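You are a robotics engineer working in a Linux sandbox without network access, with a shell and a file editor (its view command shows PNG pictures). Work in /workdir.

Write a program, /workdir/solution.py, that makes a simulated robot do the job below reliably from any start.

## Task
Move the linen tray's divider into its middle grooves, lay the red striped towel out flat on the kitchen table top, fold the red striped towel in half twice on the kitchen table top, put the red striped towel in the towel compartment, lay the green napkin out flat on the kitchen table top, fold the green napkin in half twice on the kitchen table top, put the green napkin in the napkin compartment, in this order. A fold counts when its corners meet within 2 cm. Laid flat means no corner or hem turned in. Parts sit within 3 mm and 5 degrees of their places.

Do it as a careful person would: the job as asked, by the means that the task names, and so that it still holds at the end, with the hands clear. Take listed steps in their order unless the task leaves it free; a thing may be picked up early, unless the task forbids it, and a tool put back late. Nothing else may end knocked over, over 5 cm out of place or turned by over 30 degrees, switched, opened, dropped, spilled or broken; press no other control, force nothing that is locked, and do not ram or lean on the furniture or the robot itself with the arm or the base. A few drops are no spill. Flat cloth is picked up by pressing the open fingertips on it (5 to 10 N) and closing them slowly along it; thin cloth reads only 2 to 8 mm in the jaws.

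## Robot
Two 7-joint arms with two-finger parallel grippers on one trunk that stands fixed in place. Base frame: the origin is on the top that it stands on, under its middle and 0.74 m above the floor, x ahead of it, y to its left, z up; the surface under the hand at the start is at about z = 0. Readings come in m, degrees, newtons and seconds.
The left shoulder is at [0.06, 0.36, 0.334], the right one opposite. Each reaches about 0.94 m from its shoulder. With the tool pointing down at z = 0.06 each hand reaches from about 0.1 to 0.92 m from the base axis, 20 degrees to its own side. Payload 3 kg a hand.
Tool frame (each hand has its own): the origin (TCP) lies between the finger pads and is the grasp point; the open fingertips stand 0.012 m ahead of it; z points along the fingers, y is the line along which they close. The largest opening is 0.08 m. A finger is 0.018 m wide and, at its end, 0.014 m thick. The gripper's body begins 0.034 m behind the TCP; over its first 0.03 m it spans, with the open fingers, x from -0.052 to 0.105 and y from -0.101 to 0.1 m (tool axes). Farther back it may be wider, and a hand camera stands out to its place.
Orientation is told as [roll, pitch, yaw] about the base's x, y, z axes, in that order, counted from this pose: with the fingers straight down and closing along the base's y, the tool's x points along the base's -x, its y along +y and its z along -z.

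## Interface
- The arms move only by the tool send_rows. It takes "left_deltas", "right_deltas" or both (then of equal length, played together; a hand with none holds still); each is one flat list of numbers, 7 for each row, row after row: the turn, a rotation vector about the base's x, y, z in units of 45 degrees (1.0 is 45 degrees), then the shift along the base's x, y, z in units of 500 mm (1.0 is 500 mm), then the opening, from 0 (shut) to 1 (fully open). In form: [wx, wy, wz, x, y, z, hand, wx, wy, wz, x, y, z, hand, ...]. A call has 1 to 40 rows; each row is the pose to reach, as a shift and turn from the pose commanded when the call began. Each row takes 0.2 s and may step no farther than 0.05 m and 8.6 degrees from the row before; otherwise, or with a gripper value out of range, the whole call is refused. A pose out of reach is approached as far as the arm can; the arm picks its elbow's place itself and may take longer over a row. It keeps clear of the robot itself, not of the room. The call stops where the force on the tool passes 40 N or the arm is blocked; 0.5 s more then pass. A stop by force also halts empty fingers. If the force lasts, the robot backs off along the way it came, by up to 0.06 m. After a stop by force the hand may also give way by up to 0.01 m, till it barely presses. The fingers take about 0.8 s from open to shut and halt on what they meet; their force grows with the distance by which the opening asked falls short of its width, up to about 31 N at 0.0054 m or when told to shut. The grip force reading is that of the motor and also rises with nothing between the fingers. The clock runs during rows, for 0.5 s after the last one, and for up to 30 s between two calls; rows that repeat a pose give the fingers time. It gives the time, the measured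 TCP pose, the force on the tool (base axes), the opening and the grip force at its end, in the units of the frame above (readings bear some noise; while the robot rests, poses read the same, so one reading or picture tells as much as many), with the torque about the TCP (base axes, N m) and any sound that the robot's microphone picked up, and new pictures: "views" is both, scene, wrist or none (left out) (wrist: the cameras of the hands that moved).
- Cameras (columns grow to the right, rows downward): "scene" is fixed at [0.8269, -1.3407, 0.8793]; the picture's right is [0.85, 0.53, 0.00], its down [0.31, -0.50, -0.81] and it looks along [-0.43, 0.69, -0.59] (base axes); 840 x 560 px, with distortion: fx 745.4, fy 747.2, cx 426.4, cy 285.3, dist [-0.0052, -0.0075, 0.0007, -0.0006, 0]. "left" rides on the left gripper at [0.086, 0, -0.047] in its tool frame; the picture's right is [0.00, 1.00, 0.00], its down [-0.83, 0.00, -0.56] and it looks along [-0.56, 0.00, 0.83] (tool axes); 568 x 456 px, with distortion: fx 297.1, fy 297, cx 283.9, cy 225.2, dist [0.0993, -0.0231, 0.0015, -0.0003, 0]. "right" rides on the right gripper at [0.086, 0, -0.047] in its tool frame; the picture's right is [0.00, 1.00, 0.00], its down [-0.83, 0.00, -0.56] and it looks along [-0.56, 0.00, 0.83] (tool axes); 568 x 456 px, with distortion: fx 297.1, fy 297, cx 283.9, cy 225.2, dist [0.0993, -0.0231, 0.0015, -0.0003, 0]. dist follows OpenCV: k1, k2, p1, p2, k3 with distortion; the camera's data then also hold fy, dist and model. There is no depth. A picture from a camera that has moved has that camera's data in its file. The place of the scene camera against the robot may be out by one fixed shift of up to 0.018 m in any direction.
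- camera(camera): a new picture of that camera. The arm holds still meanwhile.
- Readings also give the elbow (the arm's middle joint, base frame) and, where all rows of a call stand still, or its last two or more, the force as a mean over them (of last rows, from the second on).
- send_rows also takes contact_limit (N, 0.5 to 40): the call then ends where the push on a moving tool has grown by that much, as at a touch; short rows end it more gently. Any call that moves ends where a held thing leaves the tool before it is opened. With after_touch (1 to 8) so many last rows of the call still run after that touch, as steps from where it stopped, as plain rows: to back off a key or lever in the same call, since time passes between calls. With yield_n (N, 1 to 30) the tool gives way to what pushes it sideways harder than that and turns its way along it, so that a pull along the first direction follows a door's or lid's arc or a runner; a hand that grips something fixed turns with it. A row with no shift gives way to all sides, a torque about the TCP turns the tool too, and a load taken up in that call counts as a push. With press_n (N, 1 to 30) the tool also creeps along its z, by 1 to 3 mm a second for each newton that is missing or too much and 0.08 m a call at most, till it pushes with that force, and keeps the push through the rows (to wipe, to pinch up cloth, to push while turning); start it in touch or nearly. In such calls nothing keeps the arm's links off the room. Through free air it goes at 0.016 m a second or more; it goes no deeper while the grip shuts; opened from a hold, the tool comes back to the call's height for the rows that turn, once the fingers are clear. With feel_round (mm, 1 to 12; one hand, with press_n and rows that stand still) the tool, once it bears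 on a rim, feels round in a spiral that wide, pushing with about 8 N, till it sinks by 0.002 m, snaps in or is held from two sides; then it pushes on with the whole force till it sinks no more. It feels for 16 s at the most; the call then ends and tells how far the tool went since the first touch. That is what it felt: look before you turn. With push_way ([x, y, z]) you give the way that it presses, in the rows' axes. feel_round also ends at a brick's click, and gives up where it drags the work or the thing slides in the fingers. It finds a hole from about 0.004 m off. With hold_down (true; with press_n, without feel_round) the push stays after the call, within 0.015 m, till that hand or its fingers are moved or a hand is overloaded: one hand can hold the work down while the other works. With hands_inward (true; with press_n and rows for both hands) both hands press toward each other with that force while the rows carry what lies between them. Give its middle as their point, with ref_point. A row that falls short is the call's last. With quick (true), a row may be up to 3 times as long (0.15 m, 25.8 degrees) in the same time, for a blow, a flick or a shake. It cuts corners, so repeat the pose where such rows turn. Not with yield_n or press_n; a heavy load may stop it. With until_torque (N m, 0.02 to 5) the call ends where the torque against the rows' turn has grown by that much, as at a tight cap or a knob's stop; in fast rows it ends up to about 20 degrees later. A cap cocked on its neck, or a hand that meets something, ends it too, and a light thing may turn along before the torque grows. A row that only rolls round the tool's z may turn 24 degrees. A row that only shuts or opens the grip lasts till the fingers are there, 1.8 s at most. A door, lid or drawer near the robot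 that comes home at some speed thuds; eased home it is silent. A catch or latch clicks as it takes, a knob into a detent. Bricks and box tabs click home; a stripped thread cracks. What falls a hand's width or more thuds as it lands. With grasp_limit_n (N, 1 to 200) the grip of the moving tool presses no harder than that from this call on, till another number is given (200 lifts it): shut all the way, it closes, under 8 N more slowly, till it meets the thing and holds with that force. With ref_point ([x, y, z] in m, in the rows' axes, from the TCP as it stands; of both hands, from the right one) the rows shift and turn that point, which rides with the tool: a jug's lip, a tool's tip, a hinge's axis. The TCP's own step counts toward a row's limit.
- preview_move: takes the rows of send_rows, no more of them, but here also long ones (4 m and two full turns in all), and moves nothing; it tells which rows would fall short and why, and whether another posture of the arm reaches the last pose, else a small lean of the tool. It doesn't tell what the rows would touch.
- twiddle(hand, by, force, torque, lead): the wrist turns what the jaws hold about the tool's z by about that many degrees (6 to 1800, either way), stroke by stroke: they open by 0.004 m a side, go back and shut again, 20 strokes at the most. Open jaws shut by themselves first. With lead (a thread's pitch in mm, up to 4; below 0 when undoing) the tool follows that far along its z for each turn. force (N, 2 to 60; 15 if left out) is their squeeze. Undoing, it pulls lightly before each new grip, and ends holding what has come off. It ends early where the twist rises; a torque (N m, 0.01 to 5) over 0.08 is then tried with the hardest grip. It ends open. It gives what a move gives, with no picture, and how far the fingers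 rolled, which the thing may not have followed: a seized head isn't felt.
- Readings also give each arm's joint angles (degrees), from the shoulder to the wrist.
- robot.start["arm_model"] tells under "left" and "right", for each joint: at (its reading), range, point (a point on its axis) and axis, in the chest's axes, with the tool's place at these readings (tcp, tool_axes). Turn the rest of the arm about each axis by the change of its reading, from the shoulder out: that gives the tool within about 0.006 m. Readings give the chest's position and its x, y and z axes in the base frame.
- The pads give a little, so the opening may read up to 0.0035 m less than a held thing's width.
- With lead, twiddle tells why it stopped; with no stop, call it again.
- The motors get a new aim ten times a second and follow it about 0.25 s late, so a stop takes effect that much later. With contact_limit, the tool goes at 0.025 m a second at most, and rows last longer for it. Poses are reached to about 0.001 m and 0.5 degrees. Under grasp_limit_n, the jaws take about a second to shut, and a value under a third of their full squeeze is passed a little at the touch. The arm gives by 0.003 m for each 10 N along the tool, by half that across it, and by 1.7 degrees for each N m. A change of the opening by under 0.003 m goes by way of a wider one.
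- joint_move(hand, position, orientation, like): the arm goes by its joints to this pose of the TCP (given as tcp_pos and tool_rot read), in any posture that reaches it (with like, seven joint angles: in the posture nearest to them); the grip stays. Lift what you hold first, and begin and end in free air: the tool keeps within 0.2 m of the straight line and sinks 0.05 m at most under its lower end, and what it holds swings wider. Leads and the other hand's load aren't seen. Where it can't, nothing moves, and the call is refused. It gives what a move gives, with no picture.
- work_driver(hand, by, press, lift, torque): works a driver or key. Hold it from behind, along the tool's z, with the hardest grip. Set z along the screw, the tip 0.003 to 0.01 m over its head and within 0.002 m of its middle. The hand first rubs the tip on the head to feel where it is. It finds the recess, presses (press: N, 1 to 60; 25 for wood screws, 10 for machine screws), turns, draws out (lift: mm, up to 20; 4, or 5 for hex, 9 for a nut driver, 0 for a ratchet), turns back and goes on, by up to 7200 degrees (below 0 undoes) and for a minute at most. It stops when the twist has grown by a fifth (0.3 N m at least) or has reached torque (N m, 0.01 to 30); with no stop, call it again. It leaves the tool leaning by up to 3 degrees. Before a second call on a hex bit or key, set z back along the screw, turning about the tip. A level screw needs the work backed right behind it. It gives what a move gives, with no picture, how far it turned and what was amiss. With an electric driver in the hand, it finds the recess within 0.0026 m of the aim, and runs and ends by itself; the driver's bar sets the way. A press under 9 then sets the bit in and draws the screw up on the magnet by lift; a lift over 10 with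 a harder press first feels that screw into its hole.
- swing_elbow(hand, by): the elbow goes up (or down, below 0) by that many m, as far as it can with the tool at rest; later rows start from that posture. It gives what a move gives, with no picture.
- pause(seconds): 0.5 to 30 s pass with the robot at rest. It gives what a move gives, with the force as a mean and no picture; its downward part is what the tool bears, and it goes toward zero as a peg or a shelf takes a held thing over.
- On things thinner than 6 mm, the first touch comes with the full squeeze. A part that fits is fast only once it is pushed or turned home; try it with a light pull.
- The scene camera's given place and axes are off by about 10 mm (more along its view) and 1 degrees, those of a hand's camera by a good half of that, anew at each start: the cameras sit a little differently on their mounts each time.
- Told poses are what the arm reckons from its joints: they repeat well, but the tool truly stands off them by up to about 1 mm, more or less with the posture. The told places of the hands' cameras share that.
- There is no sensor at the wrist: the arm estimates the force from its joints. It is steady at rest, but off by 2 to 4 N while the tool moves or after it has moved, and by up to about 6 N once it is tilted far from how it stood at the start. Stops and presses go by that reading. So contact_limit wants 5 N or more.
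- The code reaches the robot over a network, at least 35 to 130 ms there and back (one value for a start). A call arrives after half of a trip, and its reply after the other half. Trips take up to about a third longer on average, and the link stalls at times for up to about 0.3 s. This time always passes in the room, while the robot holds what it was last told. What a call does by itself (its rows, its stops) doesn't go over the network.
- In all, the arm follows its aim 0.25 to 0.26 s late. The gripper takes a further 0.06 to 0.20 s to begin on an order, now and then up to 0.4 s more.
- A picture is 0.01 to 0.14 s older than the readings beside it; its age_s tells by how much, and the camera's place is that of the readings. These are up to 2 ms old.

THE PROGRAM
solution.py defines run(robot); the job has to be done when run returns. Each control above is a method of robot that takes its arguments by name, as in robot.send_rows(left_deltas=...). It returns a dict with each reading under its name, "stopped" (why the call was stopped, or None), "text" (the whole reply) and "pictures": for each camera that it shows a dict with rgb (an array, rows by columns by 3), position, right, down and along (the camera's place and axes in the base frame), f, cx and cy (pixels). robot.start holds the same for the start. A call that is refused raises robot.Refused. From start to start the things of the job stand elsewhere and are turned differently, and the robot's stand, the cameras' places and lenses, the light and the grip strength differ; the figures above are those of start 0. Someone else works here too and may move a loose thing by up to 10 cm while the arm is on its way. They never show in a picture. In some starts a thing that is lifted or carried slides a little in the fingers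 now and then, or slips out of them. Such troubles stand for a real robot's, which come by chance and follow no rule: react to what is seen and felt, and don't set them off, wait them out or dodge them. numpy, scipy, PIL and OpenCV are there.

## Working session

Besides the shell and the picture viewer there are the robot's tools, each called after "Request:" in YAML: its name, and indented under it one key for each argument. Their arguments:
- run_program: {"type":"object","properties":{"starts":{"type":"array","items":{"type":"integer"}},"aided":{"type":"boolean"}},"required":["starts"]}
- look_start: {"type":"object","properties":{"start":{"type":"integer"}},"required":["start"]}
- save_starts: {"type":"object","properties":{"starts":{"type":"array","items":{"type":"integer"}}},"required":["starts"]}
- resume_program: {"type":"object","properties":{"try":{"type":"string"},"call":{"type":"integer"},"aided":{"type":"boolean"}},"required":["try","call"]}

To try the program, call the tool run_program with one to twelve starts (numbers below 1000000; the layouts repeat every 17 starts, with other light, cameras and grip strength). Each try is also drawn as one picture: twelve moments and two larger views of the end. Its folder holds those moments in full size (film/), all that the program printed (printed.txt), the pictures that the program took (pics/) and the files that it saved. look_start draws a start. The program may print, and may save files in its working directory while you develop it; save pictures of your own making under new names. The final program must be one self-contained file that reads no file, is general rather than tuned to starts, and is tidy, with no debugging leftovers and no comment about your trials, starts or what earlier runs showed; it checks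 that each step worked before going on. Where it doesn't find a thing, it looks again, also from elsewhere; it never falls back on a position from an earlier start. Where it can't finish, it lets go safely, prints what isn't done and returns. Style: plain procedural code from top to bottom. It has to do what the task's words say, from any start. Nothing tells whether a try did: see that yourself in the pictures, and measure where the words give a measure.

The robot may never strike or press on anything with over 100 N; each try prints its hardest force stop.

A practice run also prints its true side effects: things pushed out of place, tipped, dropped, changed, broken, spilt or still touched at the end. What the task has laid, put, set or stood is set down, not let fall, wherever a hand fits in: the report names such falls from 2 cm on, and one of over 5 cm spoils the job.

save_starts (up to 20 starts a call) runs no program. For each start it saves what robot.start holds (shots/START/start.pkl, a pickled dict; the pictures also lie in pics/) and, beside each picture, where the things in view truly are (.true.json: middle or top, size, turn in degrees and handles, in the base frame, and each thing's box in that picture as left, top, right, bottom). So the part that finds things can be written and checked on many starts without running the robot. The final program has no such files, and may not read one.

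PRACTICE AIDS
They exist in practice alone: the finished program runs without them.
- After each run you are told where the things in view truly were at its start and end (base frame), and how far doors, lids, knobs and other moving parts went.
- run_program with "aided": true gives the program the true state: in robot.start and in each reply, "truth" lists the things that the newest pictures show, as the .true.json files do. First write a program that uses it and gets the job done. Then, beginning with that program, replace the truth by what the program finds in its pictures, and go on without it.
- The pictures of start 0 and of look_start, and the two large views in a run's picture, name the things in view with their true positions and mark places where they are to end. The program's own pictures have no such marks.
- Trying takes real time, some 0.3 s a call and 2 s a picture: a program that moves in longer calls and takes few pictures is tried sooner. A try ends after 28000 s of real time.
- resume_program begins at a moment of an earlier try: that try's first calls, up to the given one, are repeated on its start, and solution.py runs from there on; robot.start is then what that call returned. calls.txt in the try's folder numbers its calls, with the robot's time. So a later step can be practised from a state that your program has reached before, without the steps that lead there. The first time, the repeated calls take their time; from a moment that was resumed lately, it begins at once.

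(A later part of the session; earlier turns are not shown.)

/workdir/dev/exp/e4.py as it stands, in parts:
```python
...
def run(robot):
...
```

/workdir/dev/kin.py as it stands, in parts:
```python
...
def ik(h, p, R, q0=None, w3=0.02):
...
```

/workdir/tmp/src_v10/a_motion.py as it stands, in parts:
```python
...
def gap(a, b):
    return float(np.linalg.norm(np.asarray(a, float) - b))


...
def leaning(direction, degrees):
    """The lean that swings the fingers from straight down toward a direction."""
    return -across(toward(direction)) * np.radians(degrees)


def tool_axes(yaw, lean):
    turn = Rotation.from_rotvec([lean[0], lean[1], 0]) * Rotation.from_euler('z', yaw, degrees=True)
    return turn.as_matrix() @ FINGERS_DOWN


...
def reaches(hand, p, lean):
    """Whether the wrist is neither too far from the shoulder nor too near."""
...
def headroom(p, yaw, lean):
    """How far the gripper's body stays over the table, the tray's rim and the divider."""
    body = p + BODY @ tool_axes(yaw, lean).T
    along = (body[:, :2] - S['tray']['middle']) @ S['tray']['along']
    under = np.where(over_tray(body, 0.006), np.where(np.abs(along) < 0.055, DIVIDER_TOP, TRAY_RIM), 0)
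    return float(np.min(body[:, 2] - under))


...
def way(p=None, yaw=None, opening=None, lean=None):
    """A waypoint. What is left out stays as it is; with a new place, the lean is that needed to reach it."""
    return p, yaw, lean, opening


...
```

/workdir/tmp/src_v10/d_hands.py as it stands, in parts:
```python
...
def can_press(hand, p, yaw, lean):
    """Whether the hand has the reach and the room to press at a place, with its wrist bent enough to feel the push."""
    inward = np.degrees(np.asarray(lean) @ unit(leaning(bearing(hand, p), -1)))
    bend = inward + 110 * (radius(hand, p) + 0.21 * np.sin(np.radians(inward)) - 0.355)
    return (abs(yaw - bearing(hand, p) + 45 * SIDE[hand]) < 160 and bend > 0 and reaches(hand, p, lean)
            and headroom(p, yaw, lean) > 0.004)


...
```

View /workdir/tmp/m.jpg

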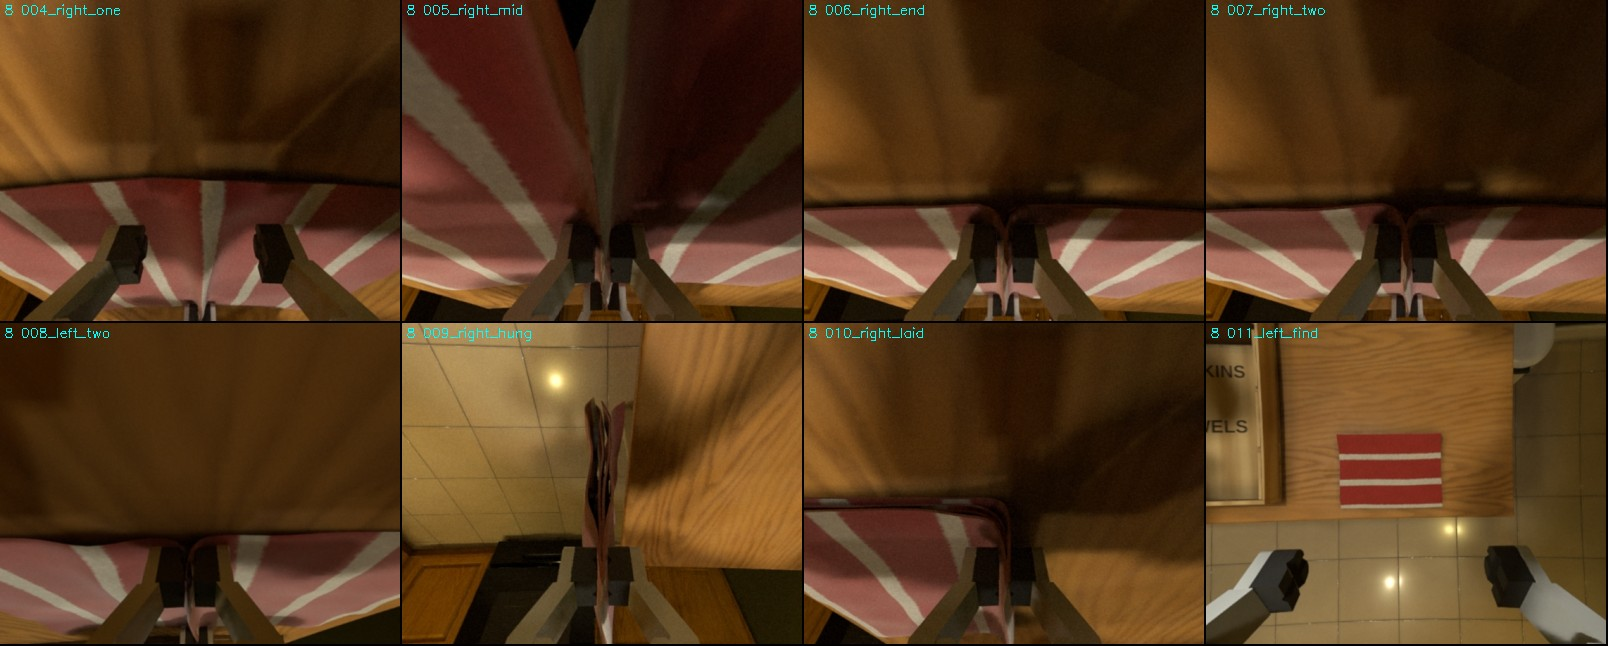

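```bash
cd /workdir && cut -c1-230 runs/022_start8/calls.txt | tail -32; cut -c1-230 runs/021_start8/calls.txt | sed -n 124,132p; ls runs/022_start8
```

```text
119 235.6 s swing_elbow
120 235.7 s camera
121 235.8 s camera
122 240.8 s send_rows
123 240.9 s camera
124 241.1 s camera
125 242.3 s send_rows
126 244.3 s send_rows
127 252.9 s send_rows
128 253.8 s send_rows
129 256.1 s send_rows
130 256.2 s camera
131 257.9 s send_rows
132 258.7 s send_rows
133 262.3 s send_rows
134 262.4 s camera
135 265.3 s send_rows
136 265.4 s camera
137 266.7 s send_rows
138 266.9 s camera
139 267.0 s camera
140 271.2 s send_rows
141 272.4 s pause
142 272.5 s camera
143 276.5 s send_rows
144 276.6 s camera
145 279.3 s send_rows
146 280.5 s send_rows
147 281.7 s send_rows
148 283.0 s send_rows
149 287.0 s send_rows
150 287.1 s camera
124 240.4 s camera
125 241.7 s send_rows
126 243.5 s send_rows
127 247.5 s send_rows
128 248.3 s send_rows
129 248.4 s camera
130 249.9 s send_rows
131 250.0 s camera
132 251.2 s send_rows
calls.txt
film
film.png
log.txt
pics
printed.txt
s001_left_find.pkl
s002_right_hover.pkl
s003_left_hover.pkl
s004_right_one.pkl
s005_right_mid.pkl
s006_right_end.pkl
s007_right_two.pkl
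s008_left_two.pkl
s009_right_hung.pkl
s010_right_laid.pkl
s011_left_find.pkl
solution.py
```

```bash
cd /workdir && cat dev/k3.py; cat dev/kin.py; grep -l "has been moved" runs/*/log.txt; grep -h "has been moved" runs/*/log.txt | cut -c1-120
```

```text
# offline check of fold / put_away waypoints: reach, headroom, arm gap
import o,kin,numpy as np,sys
from o import *
G=o.__dict__
def show(ws):
    out=[];qs={}
    for h,w in ws.items():
        yaw=w[1] if w[1] is not None else S['aim'][h][0]
        q,e=kin.ik(h,w[0],tool_axes(yaw,w[2])); qs[h]=q
        out.append(f"{h[0]}{np.round(w[0]*1000).astype(int).tolist()} {'' if reaches(h,w[0],w[2]) else 'REACH '}{'' if e<2 else 'ERR '}ln{np.round(np.degrees(w[2])).astype(int).tolist()} hr{headroom(w[0],yaw,w[2])*1000:.0f} q4 {q[3]:.0f} q7 {q[6]:.0f}")
        S['now'][h+'_tcp_pos']=w[0]; S['aim'][h]=(yaw,w[2],0)
    a=kin.gap(qs['left'],qs['right']); print('  ',*out,f"gap {a[0]*1000:.0f}{a[1][0]}{a[2][0]}")
nop=lambda *a,**k:None
G.update(approach=lambda c,s,sp:show(sp),press_shut=nop,get_both_layers=nop,check_hold=nop,rest=nop,picture=nop,leave_crease=nop,st=nop,find_tray=nop,station=nop,play=nop,part_hands=nop,jaws=lambda h:0.004,
  together=lambda *ps,**k:[show(p) for p in ps])
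S.update({'now':{},'aim':{},'last seen':{},'half':{'towel':1,'napkin':-1}})
for cloth in SIZE:
    L,W=SIZE[cloth]; y=middle_line(cloth); print(cloth,'f1')
    fold(cloth,dev_rect(0.603-W,0.603,y-L/2,y+L/2),0); print('f2')
    fold(cloth,dev_rect(0.593-W,0.593,0.155,0.155+L/2),1); print('put')
    put_away(cloth,dev_rect(0.585-W/2,0.585,0.153,0.153+L/2))
import numpy as np, pickle
from scipy.spatial.transform import Rotation as Rot
from scipy.optimize import least_squares
M = pickle.load(open('/workdir/shots/0/start.pkl','rb'))['arm_model']
R0 = np.diag([-1.0, 1.0, -1.0])
def rot(roll=0, pitch=0, yaw=0): return Rot.from_euler('xyz', [roll, pitch, yaw], degrees=True).as_matrix() @ R0
def lean(R, d, a):
    ax = np.array([np.sin(np.radians(d)), -np.cos(np.radians(d)), 0])
    return Rot.from_rotvec(ax * np.radians(a)).as_matrix() @ R
def rodr(a, t):
    K = np.array([[0,-a[2],a[1]],[a[2],0,-a[0]],[-a[1],a[0],0]])
    return np.eye(3)+np.sin(t)*K+(1-np.cos(t))*K@K
def fk(h, q):
    m = M[h]; R = np.eye(3); t = np.array([0,0,0.334]); P=[]; A=[]
    for i in range(7):
        a = np.array(m['axis'][i]); a=a/np.linalg.norm(a); p = np.array(m['point'][i])
        P.append(R@p+t); A.append(R@a)
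        Ri = rodr(a, np.radians(q[i]-m['at'][i]))
        t = t + R@(p - Ri@p); R = R@Ri
    return R@np.array(m['tcp'])+t, R@np.array(m['tool_axes']).T, np.array(P), np.array(A)
def ik(h, p, R, q0=None, w3=0.02):
    lo, hi = np.array(M[h]['range']).T
    if q0 is None:
        az = np.degrees(np.arctan2(p[1]-(0.36 if h=='left' else -0.36), p[0]-0.06)); s = -1 if h=='left' else 1
        yaw = Rot.from_matrix(R@R0).as_euler('xyz',degrees=True)[2]
        q7 = (s*(az-yaw)+225)%360-225
        q0 = np.array([s*az, 10, 0, 120, 0, 50, q7])
    q0 = np.clip(q0, lo+1, hi-1)
    def f(q):
        pp, RR, _, _ = fk(h, q)
        return np.r_[(pp-p)*1000, np.degrees(Rot.from_matrix(RR@R.T).as_rotvec())*3, w3*(q-q0)]
    r = least_squares(f, q0, bounds=(lo, hi))
    return r.x, np.linalg.norm(r.fun[:6])
def caps(h, q):
    p, R, P, A = fk(h, q); x,y,z = R.T
    sh, j3, el, wr = P[0], P[2], P[3], P[4]
    f = A[4]*np.sign(A[4]@(wr-el)); back = wr - f*0.384
    return [('base', sh-[0,0,0.33], sh, 0.07), ('sh', sh-A[1]*0.06, sh+A[1]*0.06, 0.065), ('upper', sh, j3, 0.06), ('el', el-A[3]*0.06, el+A[3]*0.06, 0.06),
            ('fore', back+f*0.04, wr, 0.058), ('wr', wr-A[5]*0.05, wr+A[5]*0.05, 0.052), ('l7', p-z*0.265, p-z*0.11, 0.046),
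            ('hand', p-z*0.065-y*0.072, p-z*0.065+y*0.072, 0.033), ('cam', p-z*0.06-x*0.035, p-z*0.055+x*0.09, 0.02), ('fing', p, p-z*0.04, 0.015)]
def segd(a,b,c,d):
    s = np.linspace(0,1,15)[:,None]
    return np.linalg.norm((a+s*(b-a))[:,None]-(c+s*(d-c))[None],axis=2).min()
def gap(ql, qr):
    return min((round(segd(a[1],a[2],b[1],b[2])-a[3]-b[3],3), a[0], b[0]) for a in caps('left',ql) for b in caps('right',qr))
def back(h,q): return min(min(c[1][0],c[2][0])-c[3] for c in caps(h,q))
def test(L, Rr):
    out=''
    if L: ql,el = ik('left', np.array(L[0]), L[1]); out+=f'L err {el:.0f} q {np.round(ql)} back {back("left",ql):.2f} '
    if Rr: qr,er = ik('right', np.array(Rr[0]), Rr[1]); out+=f'R err {er:.0f} q {np.round(qr)} back {back("right",qr):.2f} '
    if L and Rr: out+=str(gap(ql,qr))
    print(out)
if __name__=='__main__':
    print(back('right',[-41.1, -51.0, -21.3, 168.1, -21.0, 55.4, 31.4]), back('right',[-40.7, -54.5, -18.9, 170.0, -19.9, 57.5, 33.2]), back('right',M['right']['at']))
    print(gap([94.2, -84.8, -58.2, 135.6, -64.4, 121.6, 22.1],[10.2, 16.1, 54.1, 98.3, -40.4, 14.4, 30.0]))
    print(fk('right',[10.2, 16.1, 54.1, 98.3, -40.4, 14.4, 30.0])[0])
    for r in [0.24,0.26,0.28,0.3,0.34,0.38]:
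        for z in [0.014,0.1,0.2,0.3,0.4,0.55]:
            print(r,z,end=' '); test(([0.06+r*0.9,0.36+r*0.436,z],rot(0,0,-90)),None)
```

```bash
cd /workdir/dev && cat > k4.py <<'EOF'
import o,kin,numpy as np,sys
from o import *
def show(tag,ws):
    out=[];qs={}
    for h,w in ws.items():
        q,e=kin.ik(h,w[0],tool_axes(w[1],w[2])); qs[h]=q
        out.append(f"{h[0]}{np.round(w[0]*1000).astype(int).tolist()} {'' if reaches(h,w[0],w[2]) else 'REACH '}{'' if e<2 else 'ERR '} hr{headroom(w[0],w[1],w[2])*1000:.0f} q4 {q[3]:.0f} q6 {q[5]:.0f} cp{int(can_press(h,*w[:3]))}")
    a=kin.gap(qs['left'],qs['right']); print(tag,*out,f"gap {a[0]*1000:.0f} {a[1]} {a[2]}")
for x,yl,d,tl,tr in [(0.437,0.376,0.105,15,15),(0.44,0.31,0.105,15,15),(0.44,0.31,0.095,15,15),(0.44,0.31,0.095,15,19),(0.44,0.31,0.09,18,19),(0.44,0.31,0.135,15,15),(0.44,0.31,0.135,13,13),(0.44,0.31,0.135,8,8),(0.44,0.376,0.19,8,8)]:
    show(f'{d} {tl} {tr}',{'left':way((np.array([x,yl,0.016])),-90,0,leaning(-90,tl)),'right':way(np.array([x,yl-d,0.018]),90,0,leaning(90,tr))})
print(kin.gap([23, 22, -21, 148, 69, 25, -154],kin.ik('right',np.array([0.4353,0.2712,0.0175]),tool_axes(90,leaning(90,15)))[0]))
EOF
python k4.py; cd ..; grep -h "BLOCKED\|blocked" runs/016*/log.txt | cut -c1-300 | head -5
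```

```text
0.105 15 15 l[437, 376, 16]  hr22 q4 155 q6 7 cp1 r[437, 271, 18]  hr24 q4 88 q6 25 cp1 gap 28 cam cam
0.105 15 15 l[440, 310, 16]  hr22 q4 156 q6 3 cp1 r[440, 205, 18]  hr24 q4 103 q6 18 cp1 gap 28 cam cam
0.095 15 15 l[440, 310, 16]  hr22 q4 156 q6 3 cp1 r[440, 215, 18]  hr24 q4 101 q6 19 cp1 gap 18 cam cam
0.095 15 19 l[440, 310, 16]  hr22 q4 156 q6 3 cp1 r[440, 215, 18]  hr16 q4 103 q6 15 cp1 gap 23 cam cam
0.09 18 19 l[440, 310, 16]  hr16 q4 156 q6 4 cp0 r[440, 220, 18]  hr16 q4 102 q6 15 cp1 gap 22 cam cam
0.135 15 15 l[440, 310, 16]  hr22 q4 156 q6 3 cp1 r[440, 175, 18]  hr24 q4 109 q6 16 cp1 gap 58 cam cam
0.135 13 13 l[440, 310, 16]  hr26 q4 156 q6 3 cp1 r[440, 175, 18]  hr28 q4 108 q6 18 cp1 gap 54 cam cam
0.135 8 8 l[440, 310, 16]  hr35 q4 156 q6 3 cp1 r[440, 175, 18]  hr37 q4 105 q6 24 cp1 gap 42 cam cam
0.19 8 8 l[440, 376, 16]  hr35 q4 156 q6 5 cp1 r[440, 186, 18]  hr37 q4 103 q6 25 cp1 gap 94 wr l7
(np.float64(0.02), 'wr', 'l7')
[992s 282.9 c161]    !! stopped in row 26 (left hand): the arm was blocked (arm near the other arm); the commanded pose is now the mea [] R [0.288, 0.325, 0.149] [0, -1, 2] F[0, 1, 0] w0.0496 g0 q[72, 42, 0, 84, 0, 53, 70] L [0.58, 0.336, 0.225] [0, -1, -177] F[0, -2, 0] w0.0503 g0 q[5, 4, -2, 129, 
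[992s 282.9 c161] TROUBLE stopped in row 26 (left hand): the arm was blocked (arm near the other arm); the commanded pose is now the measured one L [0.58, 0.336, 0.225] [0, -1, -177] F[0, -2, 0] w0.0503 g0 q[5, 4, -2, 129, 0, 47, -175] R [0.288, 0.325, 0.149] [0, -1, 2] F[0, 1, 0] w0.0496 g0 q[72, 4
[2032s 446.6 c216]    !! stopped in row 26 (left hand): the arm was blocked (arm near the other arm); the commanded pose is now the mea [] R [0.289, 0.32, 0.16] [0, 0, -1] F[0, 0, 1] w0.0496 g0 q[76, 40, -6, 84, 4, 55, 69] L [0.573, 0.315, 0.251] [0, 0, 179] F[0, -1, 1] w0.054 g0 q[3, 0, 1, 130, 0, 
[2032s 446.6 c216] TROUBLE stopped in row 26 (left hand): the arm was blocked (arm near the other arm); the commanded pose is now the measured one L [0.573, 0.315, 0.251] [0, 0, 179] F[0, -1, 1] w0.054 g0 q[3, 0, 1, 130, 0, 48, -175] R [0.289, 0.32, 0.16] [0, 0, -1] F[0, 0, 1] w0.0496 g0 q[76, 40, -
[2049s 457.8 c219]    !! stopped in row 25 (left hand): the arm was blocked (arm near the other arm); the commanded pose is now the mea [] R [0.29, 0.315, 0.162] [0, 0, 0] F[0, 0, 0] w0.0498 g0 q[74, 39, -4, 85, 3, 54, 69] L [0.573, 0.314, 0.256] [0, 0, -179] F[0, -1, 0] w0.0496 g0 q[2, 0, 2, 130, 0
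```

```bash
cd /workdir/dev && cat s.py | head -30; python s.py 16 0,1,2,3,4,5,6,7,8,9,10,11 | cut -c1-900; cat o.py | head -60
```

```text
import re,sys
# compact story: s.py run starts
run=sys.argv[1]
for k in sys.argv[2].split(','):
    t=open(f'/workdir/runs/{int(run):03d}_start{k}/log.txt').read()
    t=re.sub(r'\n(?!\[\d+s )',' ',t); t=re.sub(r'\s{2,}',' ',t); t=t.replace('np.float64','').replace(', ',',')
    out=[]
    for l in t.split('\n'):
        m=re.match(r'\[\d+s (\d+)\.\d c(\d+)\] +(.*)',l)
        if not m: continue
        c,n,b=m.groups(); w=b.split(' ')
        f=lambda x:x.replace('0.','.')
        if w[0]=='lane': out.append(re.sub("[{}']",'',b[5:])[:90]+'\n ')
        elif w[0]=='SEAT': out.append('seat:'+w[-1])
        elif w[0]=='PINCH': out.append(w[2]+re.search(r' w(\S+)',b).group(1).replace('0.00','').replace('0.0','X') if w[1]=='ok' else w[2]+'miss')
        elif w[0]=='STATE': out.append(f'\n  {c}s[{w[1][0]} {w[-1]}]')
        elif w[0]=='HANG': out.append('hang'+f(w[1][:5]))
        elif w[0] in('HEM','NEXT'): out.append(w[0].lower()+w[1][:3]+({'True':'far','False':'near'}.get(w[2],'') if w[0]=='HEM' else ''))
        elif w[0]=='edge' and w[1]=='spot': out.append('e'+w[2][:3])
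        elif w[0]=='TAUT': out.append('T'+f(w[1][:5]))
        elif w[0]=='TROUBLE': out.append('!'+re.sub(r' [LR] \[.*','',b[8:])[:70]+'!')
        elif w[0]=='!!' and 'as much as' not in b: out.append('('+('reach:'+re.sub(r'.*can: ','',b)[:60] if 'out of reach' in b else '40N' if 'at 40 N' in b else b[3:75])+')')
        elif w[0]=='Traceback': out.append('TB '+b[-50:])
        elif w[0] in('FOLD','TWO','PLOW','CARRY','PUT','STOWED','FETCH','RESHUT','hung','OUT','SLID'): out.append(w[0] if w[0]!='RESHUT' else '*')
        elif w[0].isupper() and w[0] not in('RECT','SPAN'): out.append(f(b[:40]))
    L=' '.join(out).split('\n'); o2=[]; prev=None
    for l in L:
        key=re.sub(r'[\d.]+','',l)
        if key==prev and '!' in l: o2[-1]+='+'
        elif l.strip(): o2.append(l.replace('stopped in row','row').replace('the arm was blocked (arm near the other','BLOCKED').replace('the arm would meet','meet').replace('the held thing left the tool','LEFT TOOL'))
== 0 lane: 0,cloth: towel,two: [0.05,8,6],open: 0.02,low: 0.02,plow: [0.04,0,0]
  30s[N 0.27] e0.5 R22 hang.547 e0.9 L27 T.458 next0.8 R25 T.424 T.436 hung 
  139s[N 0.37] e0.1 L25 hang.484 e3.4 * R43 T.471 next3.1 RX133 * T.343 hung 
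  256s[N 0.87] hem2.3far R25 L25 T.406 OUT 
  294s[N 0.8] SLID 
  310s[N 1.0] LENIENT 0 * R25 L25 FOLD FOLD 
  353s[1 0.5] R25 * L46 TWO R24 TWO RX149 TWO FOLD FOLD 
  411s[N 0.28] LENIENT 2 seat:yes R54 * L46 PLOW CARRY PUT STOWED 
  476s[N 0.24] e0.3 Rmiss 
  496s[N 0.26] e2.0 * R19 hang.378 e2.4 L25 T.336 next3.2 R21 TB ^^^^^^^^^^^^^^^^^^^^^^ SystemError: dev clock cap 
== 1 lane: 1,cloth: napkin,two: [0.05,8,6],open: 0.02,low: 0.02,plow: [0.03,0,-6]
  26s[N 0.18] e0.2 Rmiss 
  45s[N 0.2] e0.5 R25 hang.368 e0.4 L23 T.373 next3.2 R23 T.255 T.262 hung UNFLIP [-117.6,-35.2,105.2,89.7,24.9,114 
  170s[N 0.76] hem4.0far R21 L25 T.222 OUT 
  210s[N 0.66] SLID UNFLIP [131.0,-3.3,-111.5,9.5,-15.6,11 
  233s[N 0.77] hem6.5far R23 L28 T.228 OUT 
  270s[N 0.77] heminf e0.7 R23 hang.372 e1.5 * L21 T.388 next2.6 * R23 T.265 hung 
  386s[N 0.63] hem3.3far R21 L25 T.237 OUT 
  430s[N 0.71] heminf e0.6 R21 hang.393 e0.4 L16 T.437 next2.6 R28 T.284 hung
== 2 lane: 2,cloth: towel,two: [0.06,10,7],open: 0.05,low: 0.02,plow: [0.04,0,-12]
  23s[N 0.27] e0.6 R29 hang.381 e3.1 LX115 hang.490 e2.1 R18 T.511 next2.3 R25 T.387 hung 
  168s[N 0.84] hem2.0far R25 L25 T.405 OUT 
  204s[N 0.84] SLID 
  220s[0 1.0] R25 L25 FOLD FOLD 
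  259s[1 0.51] R25 L25 TWO * R43 TWO FOLD FOLD 
  309s[2 0.26] seat:yes R47 * L22 PLOW !a pinch missed! 
  361s[2 0.26] * R65 * L22 PLOW !a pinch missed! 
  401s[N 0.26] LENIENT 2 R43 L25 PLOW !a pinch missed! 
  430s[N 0.26] e0.7 * R36 hang.211 e0.3 Lmiss e7.1 Lmiss e7.2 * L65 hang.314 e0.8 R25 hang.541 e0.8 TB ^^^^^^^^^^^^^^^^^^^^^^ SystemError: dev clock cap 
== 3 lane: 3,cloth: napkin,two: [0.06,10,7],open: 0.05,low: 0.02,plow: [0.04,0,0]
  26s[N 0.21] e0.4 * * R17 hang.479 e1.6 L22 T.446 next2.4 R22 T.235 T.238 hung UNFLIP [-82.5,35.3,114.5,14.5,-36.8,61. 
  151s[N 0.67] hem3.2far R22 L28 T.206 OUT 
  186s[N 0.7] hem4.3near * * L28 R25 T.208 hung 
  240s[N 0.77] hem2.5far R2 LX118 T.241 OUT 
  281s[N 0.75] heminf e0.3 R22 hang.395 e1.4 * L31 T.365 next3.0 R22 T.240 hung 
  387s[N 0.65] hem2.8far R22 L2 T.294 OUT 
  426s[N 0.8] SLID 
  440s[0 0.95] (row 26 (left hand): BLOCKED a) !row 26 (left hand): BLOCKED! ++++++++
  541s[0 0.95] (row 26 (left hand): BLOCKED a) !row 26 (left hand): BLOCKED!
== 4 lane: 4,cloth: towel,two: [0.05,16,6],open: 0.02,low: 0.032,plow: [0.04,7,0]
  28s[N 0.27] e0.4 R2 (row 3 (right hand): LEFT TOOL; the command) !row 3 (right hand): LEFT TOOL; the comma! 
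  66s[N 0.29] e0.4 R23 hang.461 e0.1 L27 hang.462 e1.7 R23 T.385 next0.9 R27 T.403 hung 
  205s[N 0.72] hem2.1far (40N) (40N) (40N) R23 L27 T.388 OUT 
  247s[N 0.88] SLID 
  263s[0 1.0] R27 L27 FOLD FOLD 
  302s[1 0.5] R51 L47 TWO FOLD FOLD 
  333s[2 0.27] e0.3 * R66 * hang.234 e2.6 L23 hang.453 e1.2 R27 T.438 nextinf !no second corner of the towel could be taken! 
  468s[N 0.26] e0.4 * L31 hang.353 e1.5 R23 hang.561 e1.1 * L23 T.487 TB ^^^^^^^^^^^^^^^^^^^^^^ SystemError: dev clock cap 
== 5 lane: 5,cloth: napkin,two: [0.05,16,6],open: 0.02,low: 0.032,plow: [0.04,0,-12]
  26s[N 0.2] e0.2 R21 hang.364 e0.4 L18 T.359 nextinf !no second corner of the napkin could be taken! 
  112s[N 0.27] e1.0 R21 hang.344 e0.3 L21 hang.319 e0.3 R23 hang.406 e0.2 L21 T.350 next3.9 R21 T.245 hung 
  289s[N 0.52] e0.5 R21 hang.403 e0.7 * L31 T.378 next1.7 * R23 T.277 hung UNFLIP [-115.4,-4.8,99.4,89.4,29.2,116. 
  411s[N 0.31] e1.9 L23 hang.399 (reach:row 5 (row 5: meet the other arm; short by 0.0) (reach:row 1 (row 1: meet the other arm; short by 0.0) !out of reach! 
  468s[N 0.2] e0.5 R21 hang.365 e0.8 (40N) (40N) Lmiss e1.5 L23 T.354 next2.7 R23 T.265 TB ^^^^^^^^^^^^^^^^^^^^^^ SystemError: dev clock cap 
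== 6 lane: 6,cloth: towel,two: [0.05,8,6],open: 0.02,low: 0.02,plow: [0.03,0,-6]
  27s[N 0.3] e1.0 (40N) R25 hang.479 e3.1 * L39 T.458 next2.1 R25 T.359 hung 
  142s[N 0.72] hem3.4far R39 L28 T.330 OUT 
  178s[N 0.66] heminf e1.3 L34 hang.454 e1.2 * R28 hang.418 e3.5 L59 T.406 next2.4 * R25 T.351 hung UNFLIP [-119.6,-32.5,109.0,89.5,22.6,113 
  336s[N 0.7] heminf e0.4 L34 hang.452 e0.4 R2 hang.520 e0.3 L28 T.453 next1.8 * R25 T.399 hung 
  475s[N 0.54] e0.4 R2 hang.467 e1.6 L31 hang.464 e5.0 * R28 T.446 TB ^^^^^^^^^^^^^^^^^^^^^^ SystemError: dev clock cap 
== 7 lane: 7,cloth: napkin,two: [0.05,8,6],open: 0.02,low: 0.02,plow: [0.04,0,0]
  24s[N 0.17] e0.6 R21 hang.413 e0.7 L17 T.411 next0.2 R19 T.301 hung UNFLIP [-75.9,44.2,11.3,139.1,-45.0,67. 
  125s[0 0.99] (row 24 (left hand): BLOCKED a) !row 24 (left hand): BLOCKED! +++++++++++++++++++++
  378s[0 0.99] R21 L21 FOLD FOLD 
  412s[1 0.5] (40N) (40N) (40N) R21 L17 TWO (reach:row 1 (row 1: meet the other arm; short by 0.0) (reach:row 1 (row 1: meet the other arm; short by 0.0) (reach:row 3 (row 3: meet the other arm; short by 0.0) R29 TWO (reach:row 1 (row 1: meet the other arm; short by 0.0) (reach:row 1 (row 1: meet the other arm; short by 0.0) (reach:row 1 (row 1: meet the other arm; short by 0.0) (reach:row 1 (row 1: meet the other arm; short by 0.0) !out of reach! 
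  460s[N 0.47] e0.6 L25 hang.296 e0.4 * R21 hang.361 e0.3 L19 T.314 next3.8 R19 T.228 hung TB ^^^^^^^^^^^^^^^^^^^^^^ SystemError: dev clock cap 
== 8 lane: 8,cloth: towel,two: [0.06,10,7],open: 0.05,low: 0.02,plow: [0.04,0,0]
  28s[N 0.32] e0.4 R32 hang.469 e2.0 (40N) L35 T.414 T.432 next3.0 R24 T.359 hung 
  143s[N 0.86] hem2.3far R24 L24 T.409 OUT 
  184s[N 0.83] SLID 
  199s[0 1.0] R24 L24 FOLD FOLD 
  235s[1 0.51] R35 L42 TWO FOLD FOLD 
  268s[2 0.27] seat:yes * R42 * L46 PLOW CARRY PUT STOWED 
  336s[N 0.19] e0.4 R21 hang.365 e2.2 L21 T.402 next1.1 R21 T.292 hung UNFLIP [-75.3,45.6,11.1,139.1,-46.2,68. 
  444s[N 0.71] hem3.3far R21 L21 T.277 OUT 
  482s[N 0.9] LENIENT 0 SLID 
  498s[0 1.0] R21 L21 FOLD FOLD 
  536s[1 0.5] R38 L24 TWO FOLD FOLD
== 9 lane: 9,cloth: napkin,two: [0.06,10,7],open: 0.05,low: 0.02,plow: [0.04,0,-12]
  25s[N 0.18] e0.7 R19 hang.369 e0.5 L22 T.385 next2.8 * R22 T.29 hung UNFLIP [-78.1,4.1,111.6,139.4,-41.4,64. 
  135s[N 0.76] hem1.7far * R22 L22 T.282 OUT 
  179s[N 0.76] SLID UNFLIP [-82.0,35.1,114.3,14.1,-36.7,61. 
  204s[N 0.91] hem4.6far * R19 L22 T.275 OUT 
  247s[N 0.8] SLID 
  264s[N 0.99] hem4.4far * R22 L96 * T.278 OUT 
  303s[N 0.77] SLID 
  319s[N 0.98] LENIENT 0 (row 25 (left hand): BLOCKED a) !row 25 (left hand): BLOCKED! 
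  329s[N 0.98] hem4.6far RX108 * L19 T.280 T.289 OUT 
  377s[N 0.82] SLID 
  392s[N 0.98] LENIENT 0 (row 25 (left hand): BLOCKED a) !row 25 (left hand): BLOCKED! 
  404s[N 0.98] hem4.3far R89 L22 * T.332 !the cloth slipped out! 
  445s[N 0.19] e0.6 * R24 hang.433 e0.4 L26 T.359 next4.0 R29 T.218 hung
== 10 lane: 10,cloth: towel,two: [0.05,16,6],open: 0.02,low: 0.032,plow: [0.04,0,-12]
  26s[N 0.3] e0.7 (40N) (40N) (40N) Rmiss 
  46s[N 0.35] e0.8 (40N) (40N) (40N) R22 hang.513 e0.5 * L32 T.407 next0.6 R26 T.424 hung UNFLIP [-76.9,43.6,11.8,139.4,-44.1,66. 
  162s[N 0.49] e0.3 L22 hang.512 e1.3 R28 T.403 nextinf !no second corner of the towel could be taken! 
  251s[N 0.24] e0.6 * * R32 hang.453 e0.9 L32 hang.442 e0.6 R18 T.353 next2.4 * R24 T.439 hung 
  408s[N 0.55] e0.3 L2 hang.503 e2.2 R56 * T.478 next2.6 R24 T.372 T.376 hung 
  514s[N 0.89] hem2.3far R26 L28 T.402 OUT
== 11 lane: 11,cloth: napkin,two: [0.05,16,6],open: 0.02,low: 0.032,plow: [0.04,7,0]
  26s[N 0.18] e0.2 R17 hang.458 e0.8 L2 T.423 next0.9 R2 T.277 hung UNFLIP [-81.0,36.4,113.6,14.0,-38.0,62. 
  128s[N 0.86] hem2.3far R2 L2 T.290 OUT 
  163s[N 0.83] SLID 
  178s[N 0.98] hem5.0far R2 L2 T.271 OUT 
  214s[N 0.84] SLID 
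  228s[N 0.98] hem4.6far R2 L2 T.280 OUT 
  261s[N 0.84] SLID 
  277s[N 0.98] LENIENT 0 (row 26 (left hand): BLOCKED a) !row 26 (left hand): BLOCKED! 
  290s[N 0.98] hem5.9far R2 L2 T.266 OUT 
  325s[N 0.84] SLID 
  342s[N 0.98] LENIENT 0 R2 L2 FOLD FOLD 
  377s[1 0.49] (row 4 (left hand): the force on the tool passed its limit at ) (40N) (40N) R2 Lmiss TWO (reach:row 1 (row 1: meet the other arm; short by 0.0) (reach:row 1 (row 1: meet the other arm; short by 0.0) (reach:row 2 (row 2: meet the other arm; short by 0.0) RX109 TWO !the napkin is not in both hands! 
  413s[N 0.48] e0.4 L2 hang.308 e1.2 RX112 hang.418 e0.2 L2 T.462 next2.4 R27 T.274 hung
import kin, sys, pickle, glob, os, numpy as np, cv2
for _f in sorted(glob.glob('/workdir/src/[a-z]_*.py')): exec(compile(open(_f).read(), _f, 'exec'))
D['quiet'] = True
S.update(table=dict(front=0.608, left=0.536, right=-0.90), tray=dict(middle=np.array([0.353, -0.097]), along=np.array([1.0, 0]), length=0.424, width=0.276), wood={}, mount={})
def load(f):
    d = pickle.load(open(f, 'rb')); d['hand'] = h = f.split('/')[-1].split('_')[1]; s = f.split('/')[-2].split('start')[-1]
    d['pic']['rgb'] = np.ascontiguousarray(cv2.imdecode(d['png'], 1)[:, :, ::-1])
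    if 'S' in d: S.update(d['S']); S['now'] = d['now']
    elif h != 'scene':
        raw = d['pic']; S['now'] = d['now'] = d['last']
        def conv(raw, L): return {'rgb': raw['rgb'], 'hand': h, 'opening': L[h + '_gripper_width'], 'tool': (np.array(L[h + '_tcp_pos']), kin.rot(*L[h + '_tool_rot'])), 'position': raw['position'], 'axes': np.array([raw['right'], raw['down'], raw['along']]), 'lens': np.array([[raw['f'], 0, raw['cx']], [0, raw['fy'], raw['cy']], [0, 0, 1]]), 'dist': raw['dist']}
        d['pic'] = remount(conv(raw, d['now']), np.load(f'/workdir/tmp/fix_{s}_{h}.npy'))
        c = pickle.load(open(sorted(glob.glob(os.path.dirname(f) + f'/s*_{h}_cal.pkl'))[0], 'rb')); c['pic']['rgb'] = np.ascontiguousarray(cv2.imdecode(c['png'], 1)[:, :, ::-1])
        learn_wood(conv(c['pic'], c['last']), (0.25, 0.55, 0.1, 0.45) if h == 'left' else (0.3, 0.55, -0.55, -0.3))
    D['truth'] = d['truth']
    return d
def sheet(ims, cols, labels=None, W=None, out='/workdir/tmp/m.jpg'):
    ims = [np.ascontiguousarray(np.clip(i, 0, 255).astype(np.uint8)) for i in ims]
    if W: ims = [cv2.resize(i, (W, int(i.shape[0] * W / i.shape[1])), interpolation=cv2.INTER_AREA if W < i.shape[1] else cv2.INTER_CUBIC) for i in ims]
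    for i, l in zip(ims, labels or []): cv2.putText(i, l, (4, 14), 0, 0.45, (0, 255, 255), 1)
    H = max(i.shape[0] for i in ims); Wd = max(i.shape[1] for i in ims)
    ims = [np.pad(i, ((0, H - i.shape[0] + 2), (0, Wd - i.shape[1] + 2), (0, 0))) for i in ims]
    while len(ims) % cols: ims.append(ims[0] * 0)
    cv2.imwrite(out, np.vstack([np.hstack(ims[r:r + cols]) for r in range(0, len(ims), cols)])[:, :, ::-1], [cv2.IMWRITE_JPEG_QUALITY, 90])
def lab(f): return f.split('/')[-2].split('start')[-1] + ' ' + f.split('/')[-1][1:-4]
def px(p, box): return (int(round((p[1] - box[2]) / MM)), int(round((p[0] - box[0]) / MM)))
def drawn(d, box, seg=True):
    rgb = np.ascontiguousarray(redraw(d['pic'], grid(box, 0.002))[0].astype(np.uint8))
    for cloth in ('towel', 'napkin'):
        sh = see_cloth(d['pic'], cloth, box) if seg else None
        if sh:
            cv2.polylines(rgb, [np.array([px(p, box) for p in sh['outline']])], True, (0, 255, 255), 1)
            for c in sh['corners']:
                cv2.circle(rgb, px(c['at'], box), 7, (255, 255, 0), 1); cv2.putText(rgb, f"{c['flaw']:.1f}", tuple(np.add(px(c['at'], box), (7, -5)).tolist()), 0, 0.55, (255, 255, 0), 1)
        for p in truth(cloth)[0]: cv2.circle(rgb, px(p, box), 3, (0, 80, 255) if p[2] < 0.02 else (255, 0, 255), -1)
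    return rgb
BOXES = {'B': (0.17, 0.65, 0.0, 0.6), 'A': (0.0, 0.65, -0.93, -0.4), 'T': (0.1, 0.6, -0.28, 0.1)}
if __name__ == '__main__':
    mode, cols, Wd = sys.argv[1], int(sys.argv[2]), int(sys.argv[3]); fs = sys.argv[4:]
    sheet([load(f)['pic']['rgb'] if mode == 'raw' else drawn(load(f), BOXES[mode.upper()], mode.isupper()) for f in fs], cols, [lab(f) for f in fs], Wd)
```

```bash
cd /workdir/dev && python - <<'EOF'
import glob,subprocess
fs=[]
for k in (1,3,5,7,9,11,8):
    a=sorted(glob.glob(f'../runs/016_start{k}/s*.pkl'))
    for i,f in enumerate(a):
        if 'diag' in f and (k!=8 or i>35):
            nxt=[g for g in a[i+1:i+6] if 'find' in g][:1]
            if nxt and any('hung' in g for g in a[i+1:i+4]): fs+=[f]+nxt
print(len(fs))
subprocess.run(['python','o.py','b','6','290']+fs[:24])
EOF
```

```text
20
```

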